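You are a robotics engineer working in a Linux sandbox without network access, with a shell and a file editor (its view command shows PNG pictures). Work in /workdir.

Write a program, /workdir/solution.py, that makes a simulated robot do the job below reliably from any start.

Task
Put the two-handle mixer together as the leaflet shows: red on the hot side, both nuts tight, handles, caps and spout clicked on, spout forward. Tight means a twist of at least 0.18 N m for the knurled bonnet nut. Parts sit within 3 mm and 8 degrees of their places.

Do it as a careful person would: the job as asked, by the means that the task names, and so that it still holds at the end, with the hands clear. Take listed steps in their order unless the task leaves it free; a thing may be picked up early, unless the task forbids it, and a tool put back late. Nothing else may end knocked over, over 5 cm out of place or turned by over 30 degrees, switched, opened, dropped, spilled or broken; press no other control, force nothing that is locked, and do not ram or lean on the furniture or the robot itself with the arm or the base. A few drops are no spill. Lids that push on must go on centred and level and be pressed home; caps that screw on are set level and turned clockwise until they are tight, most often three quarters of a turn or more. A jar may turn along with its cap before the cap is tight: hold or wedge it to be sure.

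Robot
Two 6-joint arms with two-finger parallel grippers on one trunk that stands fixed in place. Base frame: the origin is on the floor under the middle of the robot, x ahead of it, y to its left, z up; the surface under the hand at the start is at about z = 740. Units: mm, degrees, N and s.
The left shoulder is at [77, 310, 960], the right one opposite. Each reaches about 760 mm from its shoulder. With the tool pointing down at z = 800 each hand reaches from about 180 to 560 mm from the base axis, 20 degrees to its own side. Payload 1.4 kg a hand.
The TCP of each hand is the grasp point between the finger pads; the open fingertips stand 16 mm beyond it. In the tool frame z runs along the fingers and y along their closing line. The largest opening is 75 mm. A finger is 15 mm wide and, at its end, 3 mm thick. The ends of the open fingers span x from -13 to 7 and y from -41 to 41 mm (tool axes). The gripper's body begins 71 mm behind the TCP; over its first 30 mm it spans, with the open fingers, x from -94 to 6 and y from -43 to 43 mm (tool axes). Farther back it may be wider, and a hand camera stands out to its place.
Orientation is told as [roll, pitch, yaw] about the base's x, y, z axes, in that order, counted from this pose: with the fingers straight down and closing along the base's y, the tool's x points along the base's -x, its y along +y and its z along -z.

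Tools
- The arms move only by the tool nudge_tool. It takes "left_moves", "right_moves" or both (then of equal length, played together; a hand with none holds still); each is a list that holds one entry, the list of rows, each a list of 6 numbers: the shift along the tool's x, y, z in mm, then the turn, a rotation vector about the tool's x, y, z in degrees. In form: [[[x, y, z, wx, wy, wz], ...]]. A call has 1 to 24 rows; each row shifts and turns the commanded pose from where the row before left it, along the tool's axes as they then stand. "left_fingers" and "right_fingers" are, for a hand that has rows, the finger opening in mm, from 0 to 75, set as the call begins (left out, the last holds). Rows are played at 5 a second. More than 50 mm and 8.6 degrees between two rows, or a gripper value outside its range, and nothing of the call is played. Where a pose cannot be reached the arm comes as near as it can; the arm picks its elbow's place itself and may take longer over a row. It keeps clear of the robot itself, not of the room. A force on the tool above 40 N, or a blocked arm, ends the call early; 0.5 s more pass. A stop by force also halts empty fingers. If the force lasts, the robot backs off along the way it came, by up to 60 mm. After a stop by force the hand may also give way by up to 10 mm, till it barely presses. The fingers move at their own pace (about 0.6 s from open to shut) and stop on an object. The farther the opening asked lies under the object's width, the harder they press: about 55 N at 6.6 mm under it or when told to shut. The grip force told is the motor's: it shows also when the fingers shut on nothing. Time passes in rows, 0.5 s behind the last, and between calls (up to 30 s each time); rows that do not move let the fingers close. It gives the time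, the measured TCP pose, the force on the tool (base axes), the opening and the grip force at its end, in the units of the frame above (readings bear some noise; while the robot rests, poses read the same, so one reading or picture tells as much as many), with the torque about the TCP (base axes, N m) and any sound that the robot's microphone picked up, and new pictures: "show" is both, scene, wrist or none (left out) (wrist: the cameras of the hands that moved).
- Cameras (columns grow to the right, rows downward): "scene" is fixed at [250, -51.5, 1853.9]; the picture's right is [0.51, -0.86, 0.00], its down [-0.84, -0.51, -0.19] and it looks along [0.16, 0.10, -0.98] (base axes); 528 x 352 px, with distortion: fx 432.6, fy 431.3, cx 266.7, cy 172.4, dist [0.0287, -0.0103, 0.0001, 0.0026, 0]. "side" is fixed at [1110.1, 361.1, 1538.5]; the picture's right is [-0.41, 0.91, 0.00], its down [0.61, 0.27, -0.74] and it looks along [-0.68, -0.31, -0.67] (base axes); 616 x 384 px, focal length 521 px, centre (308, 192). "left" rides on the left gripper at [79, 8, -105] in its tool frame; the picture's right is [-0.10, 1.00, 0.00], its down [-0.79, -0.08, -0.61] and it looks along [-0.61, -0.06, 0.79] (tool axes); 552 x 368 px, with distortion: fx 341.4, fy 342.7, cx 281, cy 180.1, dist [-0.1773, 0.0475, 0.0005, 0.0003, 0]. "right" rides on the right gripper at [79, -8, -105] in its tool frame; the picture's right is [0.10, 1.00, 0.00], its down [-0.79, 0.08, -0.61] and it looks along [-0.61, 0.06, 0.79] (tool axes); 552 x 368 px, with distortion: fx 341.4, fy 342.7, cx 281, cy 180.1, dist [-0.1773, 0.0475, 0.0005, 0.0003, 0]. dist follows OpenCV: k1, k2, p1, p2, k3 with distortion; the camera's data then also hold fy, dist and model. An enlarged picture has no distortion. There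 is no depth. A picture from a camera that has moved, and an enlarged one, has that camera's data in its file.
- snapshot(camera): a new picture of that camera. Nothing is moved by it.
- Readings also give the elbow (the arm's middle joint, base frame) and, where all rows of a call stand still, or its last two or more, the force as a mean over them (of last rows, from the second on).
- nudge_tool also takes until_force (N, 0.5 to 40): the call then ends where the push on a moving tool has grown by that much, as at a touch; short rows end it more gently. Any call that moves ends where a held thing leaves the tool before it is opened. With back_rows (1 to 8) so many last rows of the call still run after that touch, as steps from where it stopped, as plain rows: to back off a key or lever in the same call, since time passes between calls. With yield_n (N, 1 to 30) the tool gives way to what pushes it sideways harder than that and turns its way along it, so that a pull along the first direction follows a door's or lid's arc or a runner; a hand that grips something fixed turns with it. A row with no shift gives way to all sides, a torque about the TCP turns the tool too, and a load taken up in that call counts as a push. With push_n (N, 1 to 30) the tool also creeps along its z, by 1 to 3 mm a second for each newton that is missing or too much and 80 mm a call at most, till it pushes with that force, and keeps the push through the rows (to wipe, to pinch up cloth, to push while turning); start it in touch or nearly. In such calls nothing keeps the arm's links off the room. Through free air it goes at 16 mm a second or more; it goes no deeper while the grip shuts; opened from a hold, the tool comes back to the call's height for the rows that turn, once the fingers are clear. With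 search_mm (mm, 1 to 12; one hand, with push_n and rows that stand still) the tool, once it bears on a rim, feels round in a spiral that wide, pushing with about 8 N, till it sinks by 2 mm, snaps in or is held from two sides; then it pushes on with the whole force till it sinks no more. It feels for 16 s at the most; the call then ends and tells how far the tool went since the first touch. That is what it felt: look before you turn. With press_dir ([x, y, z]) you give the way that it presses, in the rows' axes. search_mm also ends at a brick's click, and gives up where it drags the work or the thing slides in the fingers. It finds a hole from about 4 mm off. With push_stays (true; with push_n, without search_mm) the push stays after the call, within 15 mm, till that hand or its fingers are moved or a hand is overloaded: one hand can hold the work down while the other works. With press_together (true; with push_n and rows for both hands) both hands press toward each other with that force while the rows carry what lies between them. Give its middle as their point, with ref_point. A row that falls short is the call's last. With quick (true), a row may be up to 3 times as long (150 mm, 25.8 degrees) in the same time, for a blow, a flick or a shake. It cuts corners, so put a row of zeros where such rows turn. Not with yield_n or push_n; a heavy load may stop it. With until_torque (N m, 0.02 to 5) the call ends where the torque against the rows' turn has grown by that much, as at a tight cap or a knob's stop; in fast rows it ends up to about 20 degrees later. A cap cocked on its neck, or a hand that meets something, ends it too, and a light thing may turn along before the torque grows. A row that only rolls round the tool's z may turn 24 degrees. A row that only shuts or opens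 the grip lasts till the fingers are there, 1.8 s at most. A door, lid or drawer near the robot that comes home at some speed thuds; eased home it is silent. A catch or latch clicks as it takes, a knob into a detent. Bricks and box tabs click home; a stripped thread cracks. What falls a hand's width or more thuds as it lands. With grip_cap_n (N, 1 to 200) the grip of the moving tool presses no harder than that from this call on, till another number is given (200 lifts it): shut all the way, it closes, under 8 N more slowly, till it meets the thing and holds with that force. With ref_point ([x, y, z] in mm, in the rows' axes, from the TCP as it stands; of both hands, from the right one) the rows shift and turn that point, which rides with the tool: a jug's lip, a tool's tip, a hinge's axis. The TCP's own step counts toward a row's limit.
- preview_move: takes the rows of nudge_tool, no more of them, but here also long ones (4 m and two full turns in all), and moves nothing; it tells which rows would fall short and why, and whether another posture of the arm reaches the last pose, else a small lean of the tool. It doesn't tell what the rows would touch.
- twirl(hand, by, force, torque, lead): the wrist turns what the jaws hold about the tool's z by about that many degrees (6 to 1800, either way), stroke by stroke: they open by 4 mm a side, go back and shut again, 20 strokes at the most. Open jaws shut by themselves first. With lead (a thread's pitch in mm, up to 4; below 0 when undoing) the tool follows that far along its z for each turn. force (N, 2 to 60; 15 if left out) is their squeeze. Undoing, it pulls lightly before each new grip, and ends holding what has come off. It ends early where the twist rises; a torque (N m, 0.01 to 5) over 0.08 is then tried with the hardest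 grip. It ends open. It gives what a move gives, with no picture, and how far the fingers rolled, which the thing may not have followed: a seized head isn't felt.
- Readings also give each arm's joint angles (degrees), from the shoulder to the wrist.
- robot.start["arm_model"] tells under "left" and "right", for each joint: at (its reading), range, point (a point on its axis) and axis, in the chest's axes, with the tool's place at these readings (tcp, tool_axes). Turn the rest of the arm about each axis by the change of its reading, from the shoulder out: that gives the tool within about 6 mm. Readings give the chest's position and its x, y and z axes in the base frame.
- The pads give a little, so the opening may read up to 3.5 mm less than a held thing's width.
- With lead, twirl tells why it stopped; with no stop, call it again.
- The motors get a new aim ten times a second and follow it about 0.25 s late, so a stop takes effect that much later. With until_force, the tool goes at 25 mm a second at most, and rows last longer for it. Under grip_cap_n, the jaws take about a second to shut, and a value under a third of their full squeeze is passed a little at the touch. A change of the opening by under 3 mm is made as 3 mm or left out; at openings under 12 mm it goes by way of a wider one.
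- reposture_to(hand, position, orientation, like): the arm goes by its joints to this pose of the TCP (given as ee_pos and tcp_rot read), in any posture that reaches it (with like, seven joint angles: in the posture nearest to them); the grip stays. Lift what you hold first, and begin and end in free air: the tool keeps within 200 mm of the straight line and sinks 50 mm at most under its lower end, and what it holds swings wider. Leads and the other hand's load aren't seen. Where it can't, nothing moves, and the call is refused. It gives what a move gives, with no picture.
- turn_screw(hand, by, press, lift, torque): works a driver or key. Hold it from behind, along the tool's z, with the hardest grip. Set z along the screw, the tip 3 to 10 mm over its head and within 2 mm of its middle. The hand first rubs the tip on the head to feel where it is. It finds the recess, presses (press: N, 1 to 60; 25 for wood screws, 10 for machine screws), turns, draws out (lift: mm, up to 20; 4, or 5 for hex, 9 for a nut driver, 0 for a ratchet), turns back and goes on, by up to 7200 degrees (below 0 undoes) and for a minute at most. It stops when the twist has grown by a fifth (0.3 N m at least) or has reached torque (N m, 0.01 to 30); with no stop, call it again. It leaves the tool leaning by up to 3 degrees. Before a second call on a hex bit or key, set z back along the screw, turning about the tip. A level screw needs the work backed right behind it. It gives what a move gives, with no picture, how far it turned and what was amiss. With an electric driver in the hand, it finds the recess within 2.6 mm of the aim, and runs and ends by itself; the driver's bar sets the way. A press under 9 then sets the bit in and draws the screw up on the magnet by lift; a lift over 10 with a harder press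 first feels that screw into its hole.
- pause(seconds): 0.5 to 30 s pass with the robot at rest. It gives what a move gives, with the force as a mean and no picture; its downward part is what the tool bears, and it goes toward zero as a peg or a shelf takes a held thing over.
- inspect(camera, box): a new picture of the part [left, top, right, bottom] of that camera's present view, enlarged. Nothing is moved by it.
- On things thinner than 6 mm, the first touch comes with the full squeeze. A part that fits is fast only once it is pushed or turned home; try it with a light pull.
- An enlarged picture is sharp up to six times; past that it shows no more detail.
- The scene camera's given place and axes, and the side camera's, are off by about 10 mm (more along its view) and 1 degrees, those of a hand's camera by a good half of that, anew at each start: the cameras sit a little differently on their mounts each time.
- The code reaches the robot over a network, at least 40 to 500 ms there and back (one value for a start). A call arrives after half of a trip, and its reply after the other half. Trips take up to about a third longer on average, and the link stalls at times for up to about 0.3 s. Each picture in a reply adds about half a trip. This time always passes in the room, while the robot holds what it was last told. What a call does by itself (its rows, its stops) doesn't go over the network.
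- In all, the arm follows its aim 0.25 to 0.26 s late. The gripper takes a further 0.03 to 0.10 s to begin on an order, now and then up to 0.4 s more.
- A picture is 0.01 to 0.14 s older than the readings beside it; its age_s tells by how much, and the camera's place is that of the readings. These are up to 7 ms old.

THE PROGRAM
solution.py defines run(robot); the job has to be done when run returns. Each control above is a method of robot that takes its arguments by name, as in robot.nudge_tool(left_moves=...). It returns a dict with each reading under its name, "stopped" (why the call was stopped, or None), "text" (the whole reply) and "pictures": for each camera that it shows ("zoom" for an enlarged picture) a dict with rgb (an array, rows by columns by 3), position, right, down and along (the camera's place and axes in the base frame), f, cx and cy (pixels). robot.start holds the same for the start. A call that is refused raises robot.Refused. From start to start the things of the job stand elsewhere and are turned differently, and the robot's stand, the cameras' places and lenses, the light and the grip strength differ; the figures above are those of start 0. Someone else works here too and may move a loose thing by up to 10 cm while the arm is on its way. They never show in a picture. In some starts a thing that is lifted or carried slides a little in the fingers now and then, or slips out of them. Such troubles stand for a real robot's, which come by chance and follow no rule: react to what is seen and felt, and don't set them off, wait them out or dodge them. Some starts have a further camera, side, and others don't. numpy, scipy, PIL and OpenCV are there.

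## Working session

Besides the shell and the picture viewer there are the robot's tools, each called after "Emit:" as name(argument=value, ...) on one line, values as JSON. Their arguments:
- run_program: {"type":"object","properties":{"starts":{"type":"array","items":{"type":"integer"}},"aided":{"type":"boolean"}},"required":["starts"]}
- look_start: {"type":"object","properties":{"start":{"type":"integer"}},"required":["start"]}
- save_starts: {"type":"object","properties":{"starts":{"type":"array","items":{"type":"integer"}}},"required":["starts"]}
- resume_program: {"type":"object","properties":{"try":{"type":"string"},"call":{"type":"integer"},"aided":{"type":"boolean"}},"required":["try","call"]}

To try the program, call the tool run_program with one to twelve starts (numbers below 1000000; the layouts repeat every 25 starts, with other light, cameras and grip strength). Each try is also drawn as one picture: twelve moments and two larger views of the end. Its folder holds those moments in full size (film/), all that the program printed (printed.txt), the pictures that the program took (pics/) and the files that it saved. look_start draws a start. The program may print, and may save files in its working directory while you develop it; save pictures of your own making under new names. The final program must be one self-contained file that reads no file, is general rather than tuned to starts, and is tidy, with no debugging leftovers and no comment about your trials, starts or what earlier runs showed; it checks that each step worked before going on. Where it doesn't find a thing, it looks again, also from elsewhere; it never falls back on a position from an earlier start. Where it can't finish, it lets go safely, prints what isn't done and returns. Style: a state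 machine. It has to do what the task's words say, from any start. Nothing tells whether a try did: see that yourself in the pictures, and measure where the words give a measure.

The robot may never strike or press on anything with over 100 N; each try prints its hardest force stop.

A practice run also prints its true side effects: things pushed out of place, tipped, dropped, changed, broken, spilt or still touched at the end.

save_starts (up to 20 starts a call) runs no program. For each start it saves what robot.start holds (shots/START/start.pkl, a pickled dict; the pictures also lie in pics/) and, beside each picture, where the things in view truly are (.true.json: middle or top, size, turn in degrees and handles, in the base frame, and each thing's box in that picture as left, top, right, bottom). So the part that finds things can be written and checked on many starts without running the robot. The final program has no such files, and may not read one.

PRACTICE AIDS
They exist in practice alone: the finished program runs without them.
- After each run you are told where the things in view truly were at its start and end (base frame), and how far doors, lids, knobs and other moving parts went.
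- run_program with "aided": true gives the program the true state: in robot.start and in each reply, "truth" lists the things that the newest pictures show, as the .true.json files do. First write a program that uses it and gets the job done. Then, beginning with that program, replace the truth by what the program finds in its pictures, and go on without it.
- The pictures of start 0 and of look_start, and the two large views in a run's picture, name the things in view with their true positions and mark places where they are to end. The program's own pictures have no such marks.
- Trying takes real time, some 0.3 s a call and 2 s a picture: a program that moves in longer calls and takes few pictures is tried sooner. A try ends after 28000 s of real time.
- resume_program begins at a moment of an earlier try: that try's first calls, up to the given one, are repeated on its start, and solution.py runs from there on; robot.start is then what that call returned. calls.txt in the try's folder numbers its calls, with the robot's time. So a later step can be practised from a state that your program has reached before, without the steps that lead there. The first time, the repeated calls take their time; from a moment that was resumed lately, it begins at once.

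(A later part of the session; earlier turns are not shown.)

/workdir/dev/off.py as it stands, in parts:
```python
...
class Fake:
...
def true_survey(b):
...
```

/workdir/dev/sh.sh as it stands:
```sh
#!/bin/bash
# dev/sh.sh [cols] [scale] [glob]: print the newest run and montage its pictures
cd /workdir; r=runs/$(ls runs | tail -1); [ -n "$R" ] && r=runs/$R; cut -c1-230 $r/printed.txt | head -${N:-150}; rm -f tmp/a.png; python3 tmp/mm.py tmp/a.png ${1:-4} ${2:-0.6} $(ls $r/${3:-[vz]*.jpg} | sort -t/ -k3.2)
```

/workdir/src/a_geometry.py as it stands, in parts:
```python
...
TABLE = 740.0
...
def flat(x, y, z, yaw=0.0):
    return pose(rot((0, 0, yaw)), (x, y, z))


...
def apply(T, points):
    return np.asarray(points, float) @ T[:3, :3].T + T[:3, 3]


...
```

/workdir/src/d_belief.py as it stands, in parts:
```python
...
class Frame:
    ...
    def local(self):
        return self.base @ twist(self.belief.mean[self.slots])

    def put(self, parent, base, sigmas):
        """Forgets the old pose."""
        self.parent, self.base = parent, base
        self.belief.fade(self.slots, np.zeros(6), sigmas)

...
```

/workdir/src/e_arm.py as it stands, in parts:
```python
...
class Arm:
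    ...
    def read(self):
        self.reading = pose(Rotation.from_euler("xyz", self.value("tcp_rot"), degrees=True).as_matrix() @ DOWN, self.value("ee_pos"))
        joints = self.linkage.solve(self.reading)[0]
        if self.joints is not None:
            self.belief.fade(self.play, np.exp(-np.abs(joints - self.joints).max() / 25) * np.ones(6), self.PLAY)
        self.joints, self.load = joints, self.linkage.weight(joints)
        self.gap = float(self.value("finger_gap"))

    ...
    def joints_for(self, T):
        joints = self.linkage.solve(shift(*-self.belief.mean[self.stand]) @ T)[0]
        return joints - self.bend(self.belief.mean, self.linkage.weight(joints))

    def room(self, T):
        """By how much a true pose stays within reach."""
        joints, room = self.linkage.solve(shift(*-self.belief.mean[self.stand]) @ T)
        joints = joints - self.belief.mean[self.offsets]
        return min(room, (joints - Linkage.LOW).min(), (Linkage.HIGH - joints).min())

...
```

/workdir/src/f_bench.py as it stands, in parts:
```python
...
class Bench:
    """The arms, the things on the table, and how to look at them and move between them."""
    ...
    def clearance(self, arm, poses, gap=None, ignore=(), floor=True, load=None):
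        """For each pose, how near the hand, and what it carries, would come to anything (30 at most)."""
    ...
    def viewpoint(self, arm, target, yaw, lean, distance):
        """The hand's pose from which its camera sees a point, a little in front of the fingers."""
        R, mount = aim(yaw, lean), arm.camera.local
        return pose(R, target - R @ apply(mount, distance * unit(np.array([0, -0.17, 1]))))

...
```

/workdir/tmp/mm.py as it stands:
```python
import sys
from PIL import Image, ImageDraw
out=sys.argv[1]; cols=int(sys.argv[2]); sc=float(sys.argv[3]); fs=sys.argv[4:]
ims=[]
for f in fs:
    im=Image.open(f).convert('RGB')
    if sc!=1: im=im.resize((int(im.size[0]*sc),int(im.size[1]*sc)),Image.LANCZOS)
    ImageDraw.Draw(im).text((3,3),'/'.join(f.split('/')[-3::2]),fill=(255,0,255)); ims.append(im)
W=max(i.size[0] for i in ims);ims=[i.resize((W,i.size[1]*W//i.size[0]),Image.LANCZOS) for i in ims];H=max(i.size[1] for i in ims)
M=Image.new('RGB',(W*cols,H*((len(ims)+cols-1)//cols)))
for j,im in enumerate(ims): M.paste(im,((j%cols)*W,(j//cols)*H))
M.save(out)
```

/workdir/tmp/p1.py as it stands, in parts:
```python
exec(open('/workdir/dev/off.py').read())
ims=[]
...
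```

```bash
cd /workdir; N=175 dev/sh.sh 5 0.42
```

```text
441    grasp hot cap left 40 (5, 44, np.float64(6.797381589913812))
442   see hot cap  ok 0.62 off [-5.  -0.7 -0.6  0.1  0.5  0. ] moved [-4.1 -1.  -0.1  0.   0.3 -0. ] sur 1 0.2s
445    settle 2 [-1.  -0.  -0.7] [ 0.2  0.9 -1.3 -0.1 -0.6 -0.5]
447    settle 1 [-0.1  0.1  0.2] [ 0.2  0.9 -1.3  0.2 -0.5 -0.5]
448    settle 0 [-0.8  0.1  0.9] [ 0.2  0.9 -1.3  0.2 -0.5 -0.5]
449    shut 20.2 54.4
450    lift 5.0 [-1.92 -0.42 -4.42] [ 4.2 -0.1 -0.8]
451    lift 10.0 [-2.77  0.44 -5.55] [-6.1 -1.2 -0.5]
452    lift 15.0 [-1.87 -0.62 -6.32] [ 0.5  0.2 -1.9]
454   see body  ok 0.46 off [-0.2 -0.6 -0.2 -0.1  0.  -0.2] moved [ 0. -0.  0.  0.  0. -0.] sur 0 0.3s
455   see body zoom ok 0.39 off [-0.   0.2  0.  -0.1 -0.   0. ] moved [-0.  0.  0.  0.  0.  0.] sur 4 0.2s
455   see hot handle zoom ok 0.52 off [-0.2  0.4  0.2  0.   0.1 -0. ] moved [-0.1  0.3  0.1 -0.   0.   0. ] sur 2 0.1s
455   see hot cap zoom ok 0.57 off [-0.2  1.4 -1.9 -0.4  0.3 -0. ] moved [-0.1  1.  -1.5 -0.6  0.1 -0. ] sur 3 0.1s
455 checkpoint offer hot cap
457   see body zoom ok 0.35 off [ 0.6  0.1  0.4  0.  -0.2 -0. ] moved [-0.  0.  0.  0.  0.  0.] sur 1 0.2s
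457   see hot handle zoom ok 0.50 off [-0.1 -0.1 -0.   0.1 -0.   0. ] moved [-0. -0. -0.  0. -0. -0.] sur 1 0.1s
457   see hot cap zoom ok 0.57 off [-0.1  0.3 -0.3  0.2  0.4  0. ] moved [-0.   0.1 -0.1  0.1  0.1  0. ] sur 0 0.1s
460    settle 2 [-0.   0.1 -0.7] [-0.2 -0.7  0.6 -0.   0.1 -1.2]
461    lower 139.3 [  1.1   0.2 140.5] [ 4.4 -3.7  1.6]
462    lower 136.3 [ -0.3  -1.  136.6] [ 0.5 -0.7  0.5]
463    lower 133.3 [  0.2   0.2 136. ] [ 2.9 -3.3  1.8]
464    lower 130.3 [ -0.6   0.1 134.2] [ 0.6 -0.2  1.9]
465    lower 127.3 [ -0.2   0.1 131.6] [-0.1 -0.2  2.7]
466    lower 124.3 [ -0.7   0.3 131.4] [ 0.8 -1.3  4.8]
467    lower 121.3 [ -0.5   0.5 131.2] [ 2.4 -1.5  7.5]
469    press 8 [-1.34 -1.07  0.02] [-1.1  2.1  7.3]
470    press 11 [-1.38 -0.81 -0.33] [ 0.8 -0.2 11.2]
471    press 14 [-1.19 -0.52 -0.73] [ 0.4 -0.5 12.8]
472    press 17 [-1.6  -0.89 -1.09] [-0.3  1.2 14.9]
   [473] nudge_tool: heard: snap
473    press 20 [-1.7  -0.89 -2.48] [ 0.4  0.5 18.4]
474 PRESS True
477   see body  ok 0.47 off [-0.8  0.  -0.3 -0.  -0.  -0.2] moved [-0.  0.  0.  0.  0.  0.] sur 1 0.3s
478   see body zoom ok 0.35 off [ 0.1  0.3 -0.  -0.1 -0.1 -0.1] moved [0. 0. 0. 0. 0. 0.] sur 3 0.2s
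478   see hot cap zoom ok 0.61 off [ 0.2  0.3 -1.3  0.2  0.  -0. ] moved [ 0.1  0.1 -1.  -0.1  0.1  0. ] sur 0 0.2s
478 INSPECT hot cap [-0.07  0.38 -0.9  -0.07  0.17  0.  ]
478    truth hot index cap [300.0, 70.0, 881.0] -42.0 0 [873.0, 889.0]
478    truth cold index cap [465.0, -280.0, 752.0] 140.0 0 [744.0, 760.0]
478 checkpoint done hot cap
478    grasp cold seat right -57 (5, 38.2, np.float64(10.566474244310598))
480   see cold seat  ok 0.72 off [-2.6 -6.3 -0.2 -0.  -0.2 -0.1] moved [-2.4 -4.4 -0.   0.  -0.2 -0. ] sur 1 0.1s
484    settle 3 [-0.7  0.4 -0.2] [-0.5 -1.1  1.9 -2.3 -0.7  0.2]
486    settle 1 [ 0.1 -0.3 -0. ] [-0.7 -0.5  1.8 -2.2 -0.9  0. ]
488    settle 1 [ 0.  -0.6  1.1] [-0.6 -0.2  1.6 -2.1 -1.   0.1]
489    shut 15.1 11.4
490    lift 5.0 [-0.91  1.1  -3.88] [-1.8 -0.1 -0.3]
491    lift 10.0 [-0.59  1.22 -6.01] [ 9.5 -3.6 -3.7]
492    lift 15.0 [-0.5  -0.46 -7.04] [-0.9  1.6 -1.2]
493   see body  ok 0.48 off [-1.  -1.2 -0.1 -0.2  0.2  0.2] moved [-0.1 -0.   0.   0.   0.  -0. ] sur 2 0.4s
494   see body zoom ok 0.43 off [-0.2 -0.1  0.1 -0.1  0.2 -0.1] moved [ 0.1  0.   0.   0.   0.  -0. ] sur 1 0.2s
494   see cold seat zoom ok 0.42 off [ 0.2  0.5 -2.4 -1.9 -0.1  0. ] moved [ 0.1  0.1 -1.9 -1.9  0.  -0. ] sur 4 0.1s
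494 checkpoint offer cold seat
496   see body zoom ok 0.44 off [-0.4  0.1  0.2 -0.   0.2 -0.1] moved [ 0.1  0.   0.   0.   0.  -0. ] sur 2 0.2s
496   see cold seat zoom ok 0.43 off [ 0.   0.2 -0.3  0.  -0.1 -0. ] moved [ 0.   0.1 -0.1 -0.  -0.   0. ] sur 0 0.1s
505    settle 8 [-0.4 -1.1 -0.6] [-0.1 -0.5  1.  -1.4  0.7  0.2]
506    lower 86.4 [ 1.4  0.3 87.6] [-1.   0.9  1.8]
507    lower 83.4 [ 0.5  0.7 85.9] [-0.3 -0.2  2.1]
508    lower 80.4 [ 0.3  0.4 83.4] [0.8 0.  2.5]
509    lower 77.4 [ 0.8 -0.  80.3] [-1.4 -0.7  2.3]
510    lower 74.4 [-0.4  0.  79.5] [1.4 0.5 3.3]
511    lower 71.4 [-0.5 -0.  79.3] [1.1 0.5 5.1]
512    lower 68.4 [-0.5  0.  79.1] [1.9 1.4 6.9]
516   see body  ok 0.49 off [-0.6 -1.   0.4  0.   0.3  0.2] moved [-0. -0.  0.  0.  0. -0.] sur 2 0.3s
517   see body zoom ok 0.42 off [-0.  -0.1  0.2 -0.1 -0.  -0.1] moved [0. 0. 0. 0. 0. 0.] sur 1 0.1s
517   see cold seat zoom NO 0.00 off [0. 0. 0. 0. 0. 0.] moved [0. 0. 0. 0. 0. 0.] sur 1 0.0s
517 INSPECT cold seat None
517    truth rubber seat [300.0, -83.0, 797.0] 8.0 0 [792.0, 802.0]
517 checkpoint done cold seat
517    grasp cold cartridge right -2 (25, 33.4, np.float64(13.41551247258542))
518   see cold cartridge  ok 0.51 off [ 4.3 -4.2 -0.5  0.1 -0.8 -0. ] moved [ 3.5 -2.9 -0.   0.2 -0.7 -0. ] sur 2 0.3s
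522    settle 3 [ 0.  -0.  -1.2] [-0.7 -1.5  2.1 -2.3 -0.6  0.3]
527    settle 4 [ 0.5 -0.   0. ] [-0.6 -0.8  2.4 -2.5 -0.6  0. ]
532    settle 4 [-1.8 -0.3 -3.3] [-0.6 -1.2  1.9 -1.9 -0.6  0.6]
533    shut 10.5 55.1
534    lift 10.0 [-1.68  0.43 -5.28] [-0.5  0.5 -1.7]
535    lift 20.0 [-2.13  0.17 -6.05] [ 0.   0.5 -2.2]
536    lift 30.0 [-0.16  0.29 -5.57] [-6.9  0.9 -1.6]
537   see body  ok 0.45 off [-0.1 -0.9 -0.7 -0.1  0.1 -0.2] moved [-0.1 -0.   0.   0.   0.  -0. ] sur 2 0.3s
538   see body  ok 0.47 off [-0.2  0.1 -0.1  0.   0.2 -0. ] moved [-0.  0.  0.  0.  0.  0.] sur 1 0.3s
538   see cold cartridge  ok 0.58 off [-0.3  5.2  0.5  7.3  0.8 -0. ] moved [-0.1  4.4  0.1  5.8  0.5  0. ] sur 20 0.2s
538 checkpoint offer cold cartridge
540   see body  ok 0.47 off [-0.2 -0.   0.1  0.   0.1  0.1] moved [-0.  0.  0.  0.  0.  0.] sur 0 0.2s
540   see cold cartridge  ok 0.51 off [-0.2  0.7  0.3  1.4  0.3 -0. ] moved [-0.   0.4  0.1  0.6  0.1  0. ] sur 1 0.2s
543    settle 2 [-0.2  0.3  1.2] [-0.1 -0.4  0.8 -1.2  0.7  0.3]
544    lower 88.2 [-0.3  0.2 90.3] [1.9 0.  0.5]
545    lower 85.2 [-0.1  0.7 88.9] [1.  0.2 0.6]
546    lower 82.2 [ 0.5  0.7 85.6] [ 0.8 -0.3  1.3]
547    lower 79.2 [-0.8  2.2 82.6] [-0.3 -0.6  2.2]
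548    lower 76.2 [-0.2  2.4 79.2] [0.3 0.1 1.2]
549    lower 70.2 [-0.5  2.3 73.8] [ 0.4 -0.4  1.4]
550    lower 64.2 [-0.1  2.4 72.2] [0.7 0.3 4.2]
551    lower 58.2 [ 0.2  2.3 71.7] [ 0.1 -0.1  8.5]
553   see body zoom ok 0.47 off [ 0.2  0.6  0.1 -0.   0.2 -0.2] moved [0.1 0.1 0.  0.  0.  0. ] sur 4 0.2s
553   see cold cartridge zoom ok 0.52 off [ 0.1 -2.3  1.4 -2.  -0.   0. ] moved [-0.  -0.7  1.3  0.9  0.2  0. ] sur 14 0.1s
562    settle 8 [ 0.7  0.7 -0.5] [-0.1 -0.8  2.1 -1.1  1.1 -0. ]
563    lower 71.2 [ 0.7  1.2 74. ] [3.  4.3 0.9]
564    lower 65.2 [-0.2  1.2 73. ] [0.6 1.6 5.2]
565    lower 59.2 [-0.   1.  72.4] [1.2 2.  8.4]
567    settle 1 [-0.1 -0.3 -1.2] [-0.1 -0.8  2.1 -1.2  1.  -0. ]
568    lower 71.2 [ 0.   0.8 74.5] [1.  0.4 0.9]
569    lower 65.2 [ 0.4  1.  72.6] [1.  1.6 4. ]
570    lower 59.2 [ 0.5  0.8 71.8] [-1.7  0.6  8.7]
579    settle 8 [0.8 0.6 1.4] [-0.2 -0.5  1.8  1.   0.4  0.3]
580    lower 73.1 [-0.5  0.3 76.9] [0.9 1.7 0.7]
581    lower 67.1 [-1.  -0.  72.1] [1.6 1.4 1. ]
582    lower 61.1 [ 0.3  0.1 70.9] [2.2 2.3 5.5]
588    settle 5 [-0.3  0.   0. ] [-0.2 -0.5  1.8  0.8  1.2  0.3]
589    lower 70.9 [ 0.8 -0.  73.8] [-0.2  2.6  1.5]
590    lower 64.9 [ 0.  -0.2 71.3] [2. 2. 6.]
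591    lower 58.9 [ 0.5 -0.1 70.8] [1.4 2.  8.3]
600    settle 8 [-0.2 -0.7  0.8] [-0.3 -0.5  1.5  0.6 -0.4 -0. ]
601    lower 71.6 [-0.7 -0.2 74.4] [ 1.8  3.3 -0.6]
602    lower 65.6 [-1.8 -0.4 70.5] [ 0.1 -0.6  1.3]
603    lower 59.6 [-1.2 -0.6 69.9] [-0.5  0.8  7.6]
612    settle 8 [-1.5 -1.4 -1.8] [-0.1 -0.8  1.7 -2.9  1.   0. ]
613    lower 68.1 [ 0.2  0.2 71.5] [-0.6  0.3  3.7]
614    lower 62.1 [ 0.4  0.4 70.6] [-1.5  1.7  6.7]
615    lower 56.1 [-0.   0.3 69.6] [-2.4 -0.9  9.9]
624    settle 8 [1.3 1.2 1.7] [-0.1 -0.8  1.4  0.9  0.5  0.1]
625    lower 71.3 [ 0.1 -0.7 76.2] [2.8 1.2 1.4]
626    lower 65.3 [-1.  -0.8 70.8] [1.4 0.4 0.8]
627    lower 59.3 [-0.1 -0.8 66.5] [2.6 3.8 2.2]
628    lower 56.3 [-0.9 -0.9 65.6] [0.4 0.3 2.9]
calls 628 real 383 s
Traceback (most recent call last):
  File "solution.py", line 1417, in run
    try: (globals().get('main') or _run)(LOG)
         ~~~~~~~~~~~~~~~~~~~~~~~~~~~~~~~^^^^^
  File "solution.py", line 1438, in main
    for n in ('hot cap','cold seat','cold cartridge','cold nut'): fit(b,n)
                                                                  ~~~^^^^^
  File "solution.py", line 1427, in fit
    f=Fitter(b,name);f.fetch();f.offer();checkpoint(f,'offer '+name);return finish(f)
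                                                                            ~~~~~~^^^
  File "solution.py", line 1430, in finish
    f.insert();zoom(f,'in')
    ~~~~~~~~^^
  File "solution.py", line 1245, in insert
    raise Trouble(f"the {self.part.name} does not go in")
<run_path>.Trouble: the cold cartridge does not go in
```

View /workdir/tmp/a.png

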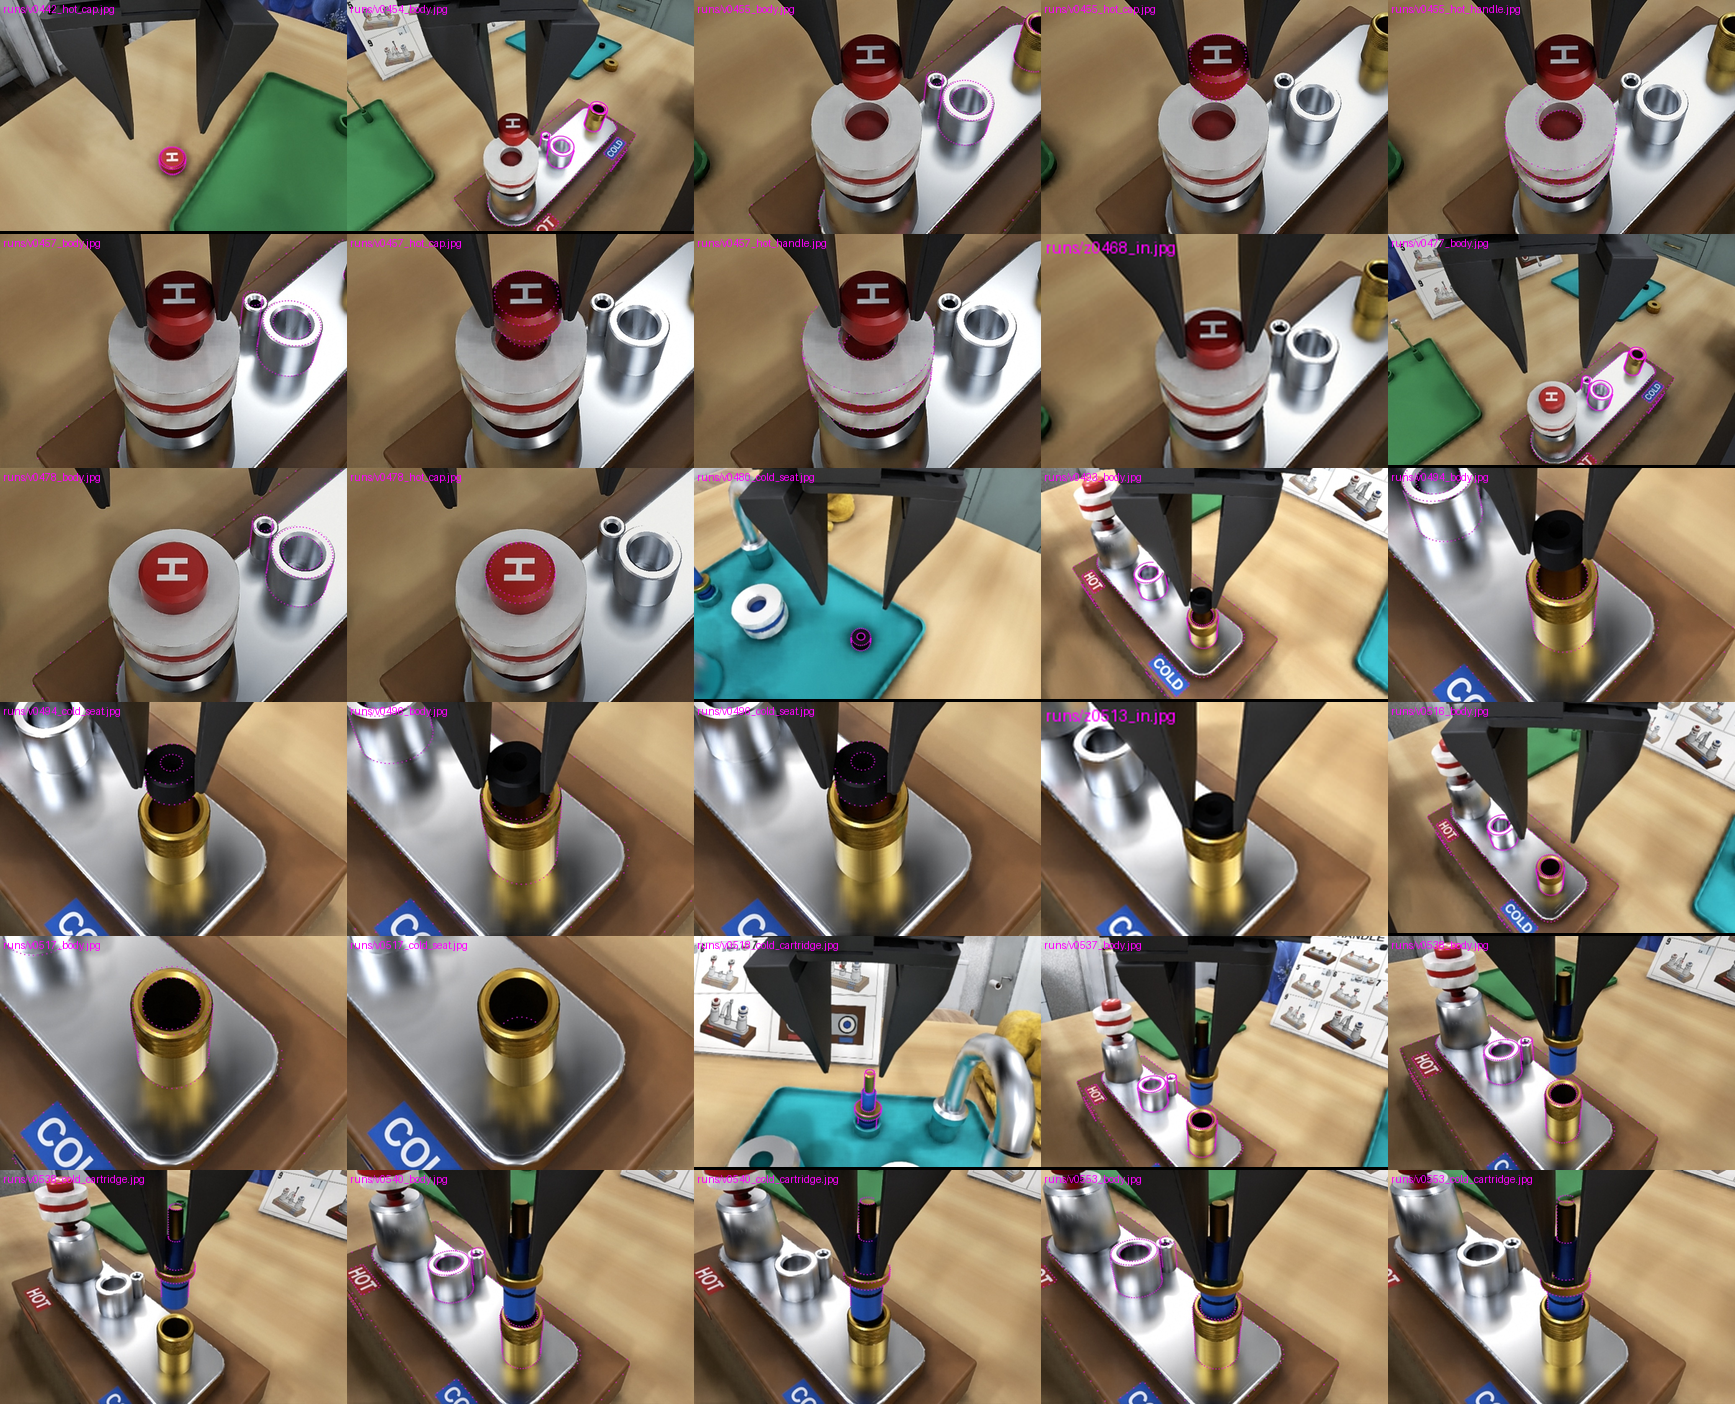

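```bash
cd /workdir; cat dev/dims.py | cut -c1-260 | head -120
```

```text
import sys;sys.path.insert(0,'/workdir/dev')
from vis0 import *
exec(open('/workdir/dev/shape.py').read())
from scipy.optimize import least_squares
def tw(v): return pose(rv(v[3:6]),v[:3])
def body(d):
    s=Shape();H=d['H'];D=d['D'];y=d['y'];W=d['wx'];bx,by=d['bx'],d['by']
    s.hull(corners([-124,-54,0],[124,54,H-1]))
    s.line([[-bx,-by,d['bz']],[bx,-by,d['bz']],[bx,by,d['bz']],[-bx,by,d['bz']],[-bx,-by,d['bz']]],n=20)
    for k in (-1,1):
        x0,x1=k*d['l0'],k*d['l1']
        s.line([[x0,d['ly0'],H],[x1,d['ly0'],H],[x1,d['ly1'],H],[x0,d['ly1'],H],[x0,d['ly0'],H]],n=8)
        x0,x1=k*d['s0'],k*d['s1'];f=d['sy']
        s.line([[x0,f,d['sz0']],[x1,f,d['sz0']],[x1,f,d['sz1']],[x0,f,d['sz1']],[x0,f,d['sz0']]],n=8)
        s.turned([(d['wr'],D),(d['wr'],d['wz']-14),(d['wr2'],d['wz']-13),(d['wr2'],d['wz']-1)],(9,60),at=(k*W,y))
        s.ring(d['wi'],d['wiz'],(k*W,y));s.ring(d['wo'],d['wz'],(k*W,y));s.ring(d['wr'],D,(k*W,y))
        s.line([[-d['dx'],y+k*d['dy'],d['dz']],[d['dx'],y+k*d['dy'],d['dz']]],n=30)
    s.hull(corners([-80,y-28,H],[80,y+28,D]))
    s.turned([(d['cr'],D),(d['cr'],d['cz']-1)],(9.5,55),at=(0,y));s.ring(d['ci'],d['ciz'],(0,y));s.ring(d['co'],d['cz'],(0,y));s.ring(d['cr'],D,(0,y))
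    s.turned([(d['gr'],D),(d['gr'],d['gz'])],(3,55),at=(0,d['gy']));s.ring(d['gr'],d['gz'],(0,d['gy']))
    return s
BODY=dict(H=36,D=50,y=8,wx=76,bx=124.3,by=54.3,bz=35,l0=58,l1=102,ly0=-50,ly1=-30,s0=60,s1=100,sy=-55.3,sz0=10,sz1=26,wr=12,wr2=12,wz=86,wi=9,wiz=85,wo=11.5,dx=70,dy=29,dz=49,cr=15,cz=76,ci=9.5,ciz=75,co=14,gr=6,gz=78,gy=30)
def getviews():
    P,X=pickle.load(open('/workdir/tmp/ba0.pkl','rb'))
    Z=[p for p in load('007_start0') if p['zoom']];n=len(P)
    for z in Z:
        b=min(P[-15:],key=lambda p:np.linalg.norm(p['T']-z['T']));z['Tb']=b['Tb'];z['n']=b['n']
    return [p for p in P+Z if p['n']>60],X
def world(Tb,x):
    T=Tb.copy();T[:3,3]=(T[:3,3]-[500,0,800])*(1+x[6]/100);T=tw(x)@T;T[:3,3]+=[500,0,800];return T
def draw(p,T,items,sc=2):
    im=cv2.resize(p['rgb'],None,fx=sc,fy=sc,interpolation=cv2.INTER_CUBIC)
    for s,O in items:
        C=inv(O)@T;P,t,g=s.contour(C[:3,3]);P=P[~s.hides(P,C[:3,3])];P=P[apply(inv(C),P)[:,2]>20]
        for u in (proj(p,C,P)+.5)*sc-.5:
            if np.abs(u).max()<5000: cv2.circle(im,tuple(int(v) for v in u*16),16,(255,0,255),-1,cv2.LINE_AA,4)
    return im[::-1,::-1]
def save(ims,cols,f='/workdir/tmp/a.png'):
    h=max(i.shape[0] for i in ims);w=max(i.shape[1] for i in ims);M=np.zeros((h*((len(ims)+cols-1)//cols),w*cols,3),np.uint8)
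    for j,i in enumerate(ims): M[j//cols*h:j//cols*h+i.shape[0],j%cols*w:j%cols*w+i.shape[1]]=i
    cv2.imwrite(f,M[...,::-1])
def match(p,C,s,R):
    P,t,g=s.contour(C[:3,3]);u=proj(p,C,P);d=unit(proj(p,C,P+.1*t)-u);n=np.c_[-d[:,1],d[:,0]]
    X=apply(inv(C),P)
    ok=~s.hides(P,C[:3,3])&(X[:,2]>30)&(np.abs(X[:,:2]/X[:,2:])<1.1).all(1)&(u>R+2).all(1)&(u<np.array(p['rgb'].shape[1::-1])-R-2).all(1)
    i=np.nonzero(ok)[0]
    if len(i)<10: return None
    if 'f32' not in p: p['f32']=cv2.GaussianBlur(p['rgb'].astype(np.float32),(0,0),.7)
    k=np.arange(-R-1,R+1.1,.5);G=(u[i,None]+n[i,None]*k[:,None]).astype(np.float32)
    v=cv2.remap(p['f32'],G[...,0],G[...,1],cv2.INTER_CUBIC);e=np.linalg.norm(v[:,2:]-v[:,:-2],axis=2);k=k[1:-1]
    pk=(e[:,1:-1]>=e[:,2:])&(e[:,1:-1]>=e[:,:-2]);sc=e[:,1:-1]*pk*np.exp(-k[1:-1]**2/(2*(R*.6)**2));j=sc.argmax(1)+1;a=np.arange(len(i))
    l,m,r=e[a,j-1],e[a,j],e[a,j+1];off=k[j]+.25*(l-r)/np.minimum(l-2*m+r,-1e-6)
    dark=v.max(2).min(1)
    ok=(m>8)&(sc.max(1)>0)
    return i[ok],(u[i]+n[i]*off[:,None])[ok],n[i][ok]
if __name__=='__main__':
    V,X=getviews();x=np.array([-5.13,-1.17,-14.07,-0.45,1.57,2.1,1.8])
    B=pose(rv([0,0,-128]),[537,-52,740]);Z=[p for p in V if p['zoom']]
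    save([draw(p,world(p['Tb'],x),[(body(BODY),B)],1.4) for p in [V[8],V[30],Z[0],Z[3]]],2)
def fit(V,x,make,d,O,free,gauge,Rs,pose_free=False):
    """make(d) -> shape. Returns gauge, dims, pose."""
    d=dict(d)
    for R in Rs:
        s=make(d);M=[]
        for p in V:
            m=match(p,inv(O)@world(p['Tb'],x),s,R*(2 if p['zoom'] else 1))
            if m: M.append((p,m))
        ng=7 if gauge else 0
        def res(v):
            e=dict(d);e.update(zip(free,v[10:]));s=make(e);out=[];Q=pose(np.eye(3),v[7:10]*pose_free)@O
            for p,(i,u,n) in M:
                C=inv(Q)@world(p['Tb'],v[:7] if gauge else x);P=s.contour(C[:3,3])[0][i]
                out.append(((proj(p,C,P)-u)*n).sum(1)/(2 if p['zoom'] else 1))
            return np.concatenate(out)
        v=np.r_[x,0,0,0,[d[k] for k in free]];r=res(v);J=np.zeros((len(r),len(v)))
        for k in range(len(v)):
            if (k<7 and not gauge) or (7<=k<10 and not pose_free): continue
            w=v.copy();w[k]+=.01;J[:,k]=(res(w)-r)/.01
        dv=np.zeros(len(v));lam=np.full(len(v),1.);
        if gauge==1: lam[6]=1e6
        if pose_free==2: lam[9]=1e6
        for it in range(8):
            w=1/(1+((r+J@dv)/(R*.25))**2);dv=-np.linalg.solve(J.T@(J*w[:,None])+np.diag(lam),J.T@(w*r))
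        v=v+dv;x=v[:7];d.update(zip(free,v[10:]));O=pose(np.eye(3),v[7:10])@O
    print('med',np.median(np.abs(r)),len(r),'gauge',x,'pose',O[:3,3],{k:round(float(d[k]),2) for k in free})
    return x,d,O
exec(open('/workdir/dev/find0.py').read())
def seat(d):
    s=Shape().turned([(d['r'],0),(d['r'],9)],(3,0));s.ring(d['rt'],d['zt']);s.ring(d['rb'],d['zb']);return s
def cap(d):
    s=Shape().turned([(d['p'],0),(d['p'],d['z1']),(d['r'],d['z1']),(d['r'],d['z2']),(d['rt'],16)]);s.ring(d['r'],d['z1']);s.ring(d['r'],d['z2']);s.ring(d['rt'],16);s.ring(d['p'],d['z0']);return s
def nut(d):
    s=Shape().turned([(d['r'],0),(d['r'],16)],(d['h'],0));s.ring(d['rt'],17);s.ring(d['h'],17);s.ring(d['r'],d['z0']);return s
def bell(d):
    s=Shape().turned([(d['r0'],0),(d['r1'],d['z1']),(d['rt'],49)],(d['h'],0));s.ring(d['rt'],49);s.ring(d['h'],49);s.ring(d['r1'],d['z1']);s.ring(d['r0'],d['z0']);return s
def handle(d):
    s=Shape().turned([(8,0),(8,d['z0']),(d['r'],d['z0']),(d['r'],d['z1']),(d['rb'],d['z1']),(d['rb'],d['z2']),(d['r'],d['z2']),(d['r'],30),(d['rt'],31)],(d['h'],d['zh']))
    for r,z in [('r','z0'),('rb','z1'),('r','z2'),('h','zh')]: s.ring(d[r],d[z])
    s.ring(d['rt'],31);s.ring(d['hc'],31);return s
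def cart(d):
    s=Shape().turned([(d['r0'],0),(d['r0'],d['z1']),(d['rf'],d['z1']),(d['rf'],d['z2']),(d['r1'],d['z2']),(d['r1'],d['z3']),(d['r2'],d['z3']),(d['r2'],61)])
    for r,z in [('rf','z1'),('rf','z2'),('r1','z2'),('r1','z3'),('r2','z3'),('rt','zt')]: s.ring(d[r],d[z],n=24)
    return s
def rod(d):
    s=Shape().turned([(d['r'],25),(d['r'],d['z1']),(d['rk'],d['z1']),(d['rk'],d['z2'])],n=16);s.ring(d['rk'],d['z1'],n=24);s.ring(d['rt'],100,n=24);s.ring(d['rk'],d['z2'],n=24);return s
PARTS=dict(seat=(seat,dict(r=8,rt=7.5,zt=9.5,rb=7.5,zb=.5),[(442,146,744),(445,-380,744)]),
cap=(cap,dict(p=8,z1=7,r=11,z2=14.5,rt=9.7,z0=.5),[(459,366,740),(465,-280,744)]),
nut=(nut,dict(r=16.3,h=6.5,rt=15.7,z0=0),[(441,205,744),(383,-313,740)]),
bell=(bell,dict(r0=25,r1=21,z1=45,rt=17.5,h=6.5,z0=0),[(525,290,744),(525,-260,744)]),
handle=(handle,dict(z0=7,r=21.7,z1=16,rb=20.5,z2=23,rt=21,h=8.3,zh=23,hc=9.5),[(529,220,744),(525,-340,744)]),
cart=(cart,dict(r0=8,z1=21,rf=11.5,z2=24.5,r1=5.7,z3=44,r2=4,rt=3.3,zt=62),[(600,230,744),(600,-315,744)]),
rod=(rod,dict(r=2.3,z1=85,rk=7,z2=98,rt=5),[(600,160,744)]))
```

```bash
cd /workdir; python3 tmp/mm.py tmp/a.png 2 1 runs/027_start0/v0540_cold_cartridge.jpg runs/027_start0/v0553_cold_cartridge.jpg runs/019_start0/v*cartridge.jpg
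```

```text
(no output)
```

View /workdir/tmp/a.png

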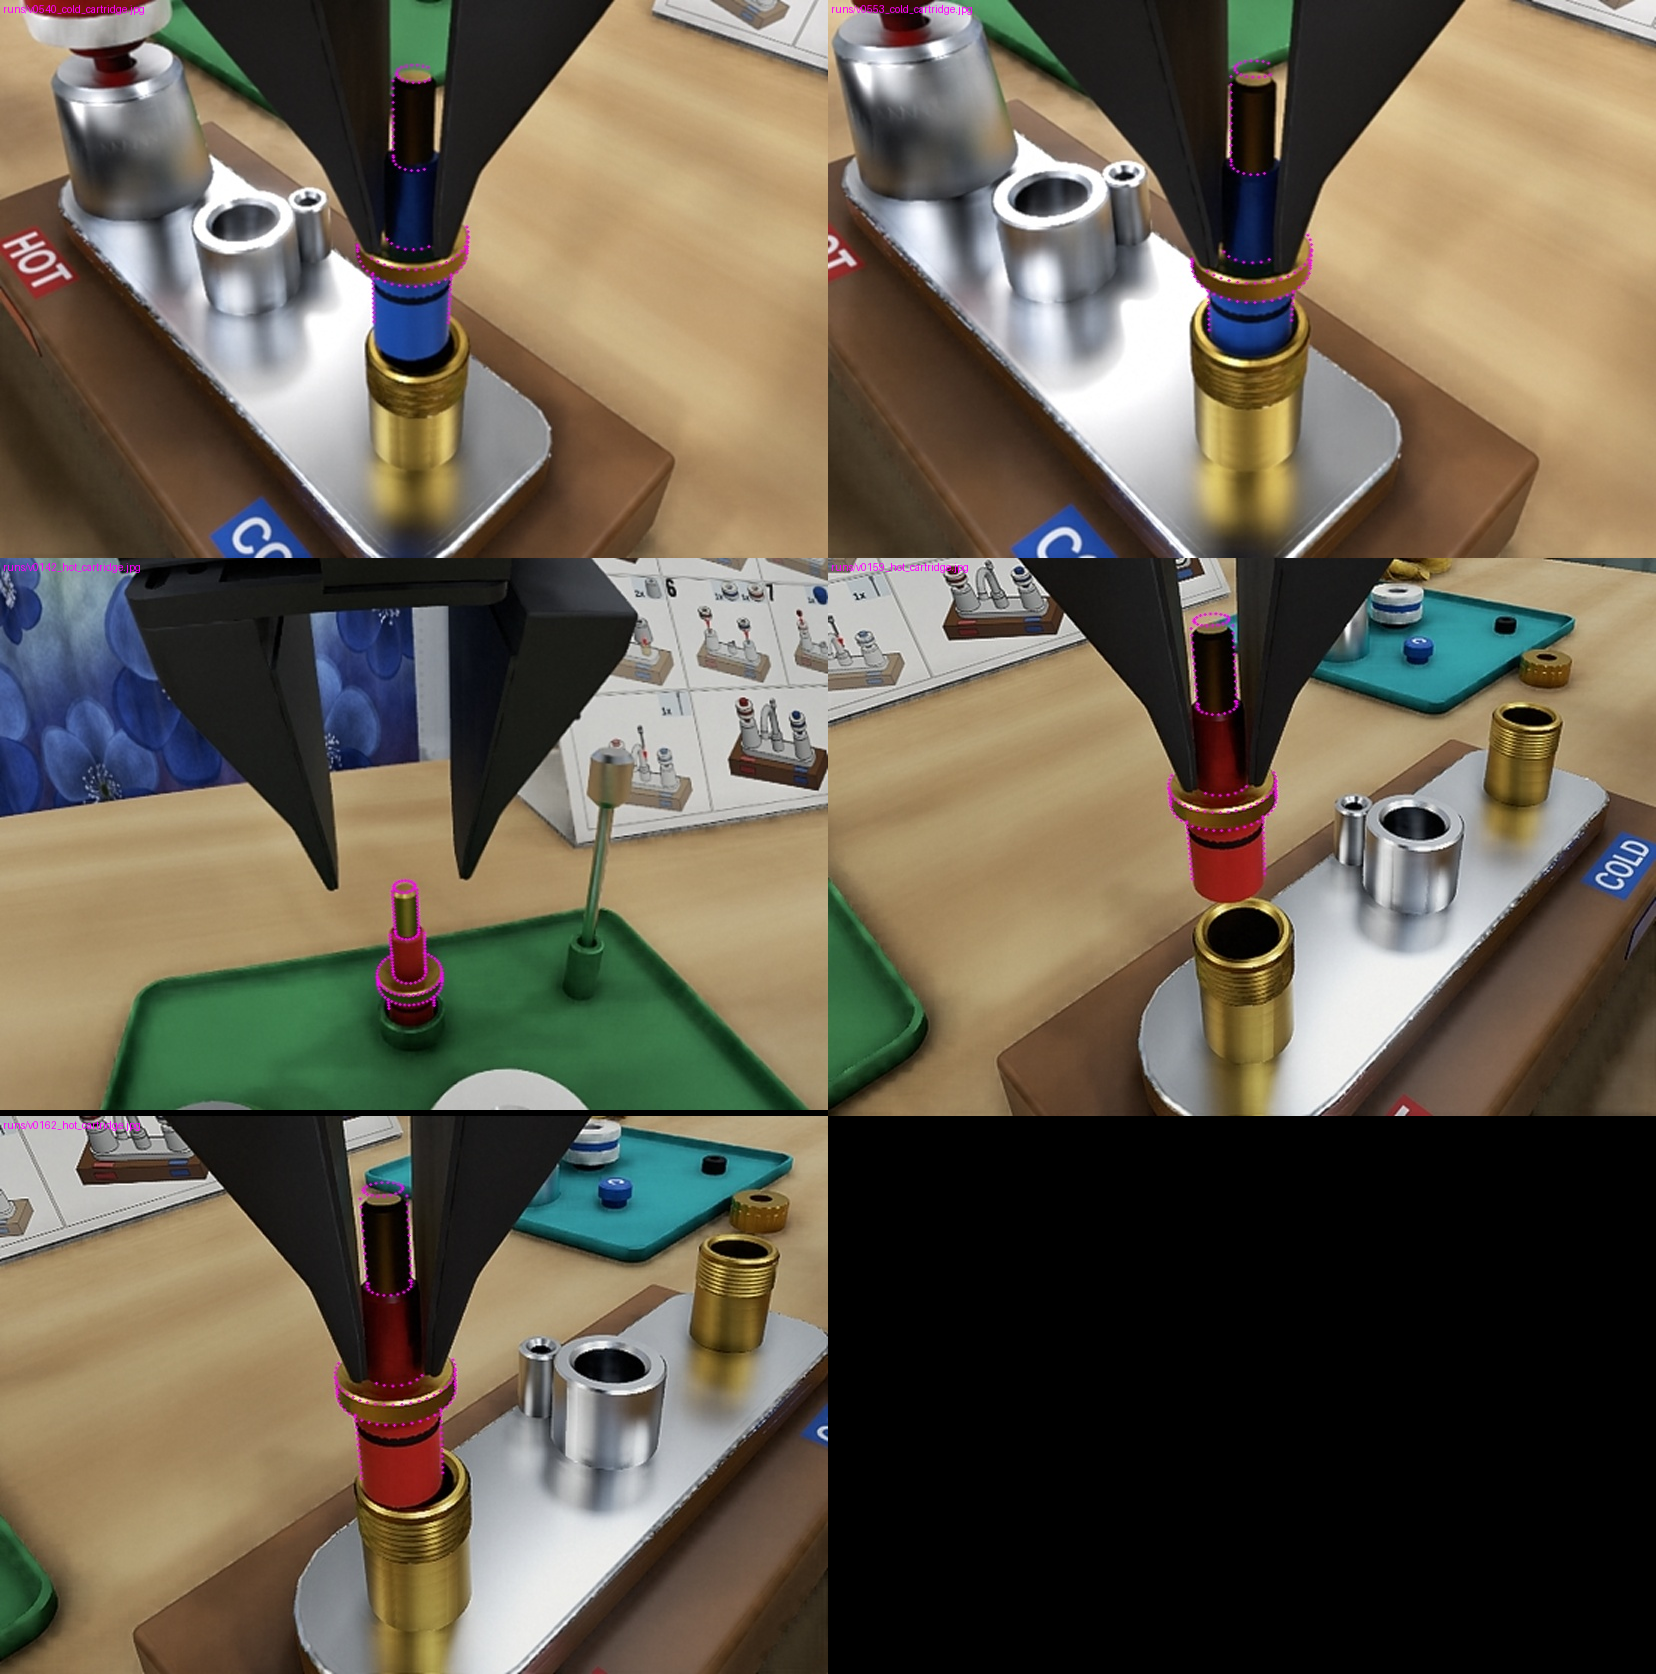

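```bash
cd /workdir; cat > tmp/t.py <<'P'
exec(open('/workdir/dev/off.py').read())
b=Bench(Fake(0));true_survey(b);b.things['body'].put(None,flat(300,0,TABLE,-90),np.ones(6))
a=b.arms['right']
for ty in (76,0):
  for yaw in (50,60,70,80,90,100,110,120):
    for lean in (30,40):
        T=b.viewpoint(a,np.array([300,ty,850]),yaw,lean,400)
        print(ty,yaw,lean,T[:3,3],apply(T,a.camera.local[:3,3]),'room %.0f'%a.room(T),a.joints_for(T),b.clearance(a,[T],75))
P
python3 tmp/t.py
```

```text
76 50 30 [ 168.9  -97.9 1010.3] [  96.2 -195.5 1061.6] room 31 [ 64.5 -26.8 119.2  57.1  97.2  12.6] [30.]
76 50 40 [ 153.1 -116.7  970.1] [  75.9 -219.7  999.5] room 35 [ 70.1 -43.2 138.7  44.8 102.8  15.7] [30.]
76 60 30 [ 201.1 -118.  1010.3] [ 146.5 -226.8 1061.6] room 31 [ 50.3 -26.9 119.3  56.6  85.1  -8.4] [30.]
76 60 40 [ 188.8 -139.3  970.1] [ 130.7 -254.1  999.5] room 35 [ 46.5 -43.8 139.1  44.1  81.3 -10.4] [30.]
76 70 30 [ 236.3 -132.3 1010.3] [ 201.4 -248.8 1061.6] room 29 [ 37.9 -21.9 116.   58.5  74.5 -28.5] [30.]
76 70 40 [ 227.9 -155.3  970.1] [ 190.6 -278.5  999.5] room 39 [ 28.  -34.5 134.7  46.5  64.3 -34.6] [30.]
76 80 30 [ 273.4 -140.2 1010.3] [ 259.3 -261.  1061.6] room 25 [ 29.3 -13.4 109.4  62.5  67.1 -46.6] [30.]
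76 80 40 [ 269.1 -164.3  970.1] [ 253.8 -292.1  999.5] room 36 [ 17.9 -20.6 126.1  51.7  55.2 -55.3] [30.]
76 90 30 [ 311.3 -141.5 1010.3] [ 318.4 -263.  1061.6] room 20 [ 24.3  -2.9  99.9  68.4  62.7 -62.5] [30.]
76 90 40 [ 311.3 -166.   970.1] [ 318.4 -294.6  999.5] room 28 [ 13.6  -6.  114.1  59.5  51.  -72.5] [30.]
76 100 30 [ 348.9 -136.2 1010.3] [ 377.  -254.6 1061.6] room 12 [ 21.9   8.5  87.4  76.   60.5 -76.3] [30.]
76 100 40 [ 353.2 -160.4  970.1] [ 382.5 -285.7  999.5] room 19 [ 12.5   8.2  99.1  69.3  49.7 -86.8] [30.]
76 110 30 [ 385.  -124.5 1010.3] [ 433.3 -236.2 1061.6] room 2 [ 21.4  21.   71.3  85.6  59.8 -88.4] [30.]
76 110 40 [ 393.4 -147.5  970.1] [ 444.1 -265.9  999.5] room 7 [ 13.1  22.6  80.6  81.2  50.  -98.9] [30.]
76 120 30 [ 418.6 -106.7 1010.3] [ 485.5 -208.3 1061.6] room -11 [ 22.   36.1  48.4  98.9  60.1 -99.2] [30.]
76 120 40 [ 430.8 -127.9  970.1] [ 501.2 -235.7  999.5] room -8 [  14.9   38.9   55.7   96.4   51.4 -109.4] [30.]
0 50 30 [ 168.9 -173.9 1010.3] [  96.2 -271.5 1061.6] room 23 [ 48.9 -41.2 125.1  64.9  89.4  -1. ] [30.]
0 50 40 [ 153.1 -192.7  970.1] [  75.9 -295.7  999.5] room 27 [ 48.  -61.3 141.8  58.3  88.7  -1.5] [30.]
0 60 30 [ 201.1 -194.  1010.3] [ 146.5 -302.8 1061.6] room 22 [ 29.5 -37.  123.2  66.1  75.2 -27.1] [30.]
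0 60 40 [ 188.8 -215.3  970.1] [ 130.7 -330.1  999.5] room 27 [ 13.  -51.2 139.1  61.1  61.8 -39.4] [30.]
0 70 30 [ 236.3 -208.3 1010.3] [ 201.4 -324.8 1061.6] room 19 [ 17.1 -27.8 118.5  68.9  66.3 -48.9] [30.]
0 70 40 [ 227.9 -231.3  970.1] [ 190.6 -354.5  999.5] room 23 [ -0.  -34.4 132.8  64.4  52.6 -64.6] [30.]
0 80 30 [ 273.4 -216.2 1010.3] [ 259.3 -337.  1061.6] room 15 [ 10.9 -16.7 111.2  72.7  61.9 -66.2] [30.]
0 80 40 [ 269.1 -240.3  970.1] [ 253.8 -368.1  999.5] room 20 [ -3.6 -18.2 123.5  68.3  50.  -81.7] [30.]
0 90 30 [ 311.3 -217.5 1010.3] [ 318.4 -339.  1061.6] room 10 [  8.5  -5.2 101.7  77.5  60.1 -80.2] [30.]
0 90 40 [ 311.3 -242.   970.1] [ 318.4 -370.6  999.5] room 14 [ -3.5  -3.6 111.7  73.7  49.8 -94.5] [30.]
0 100 30 [ 348.9 -212.2 1010.3] [ 377.  -330.6 1061.6] room 4 [  8.3   6.3  89.8  83.6  59.8 -91.9] [30.]
0 100 40 [ 353.2 -236.4  970.1] [ 382.5 -361.7  999.5] room 7 [  -1.6    9.9   97.4   81.1   50.7 -105. ] [30.]
0 110 30 [ 385.  -200.5 1010.3] [ 433.3 -312.2 1061.6] room -3 [   9.5   18.1   75.3   91.3   60.3 -102. ] [30.]
0 110 40 [ 393.4 -223.5  970.1] [ 444.1 -341.9  999.5] room -2 [   1.2   23.2   80.4   90.4   52.2 -113.9] [30.]
0 120 30 [ 418.6 -182.7 1010.3] [ 485.5 -284.3 1061.6] room -13 [  11.6   31.2   56.5  101.4   61.5 -111. ] [30.]
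0 120 40 [ 430.8 -203.9  970.1] [ 501.2 -311.7  999.5] room -14 [   4.6   37.7   58.4  102.6   54.3 -121.8] [30.]
```

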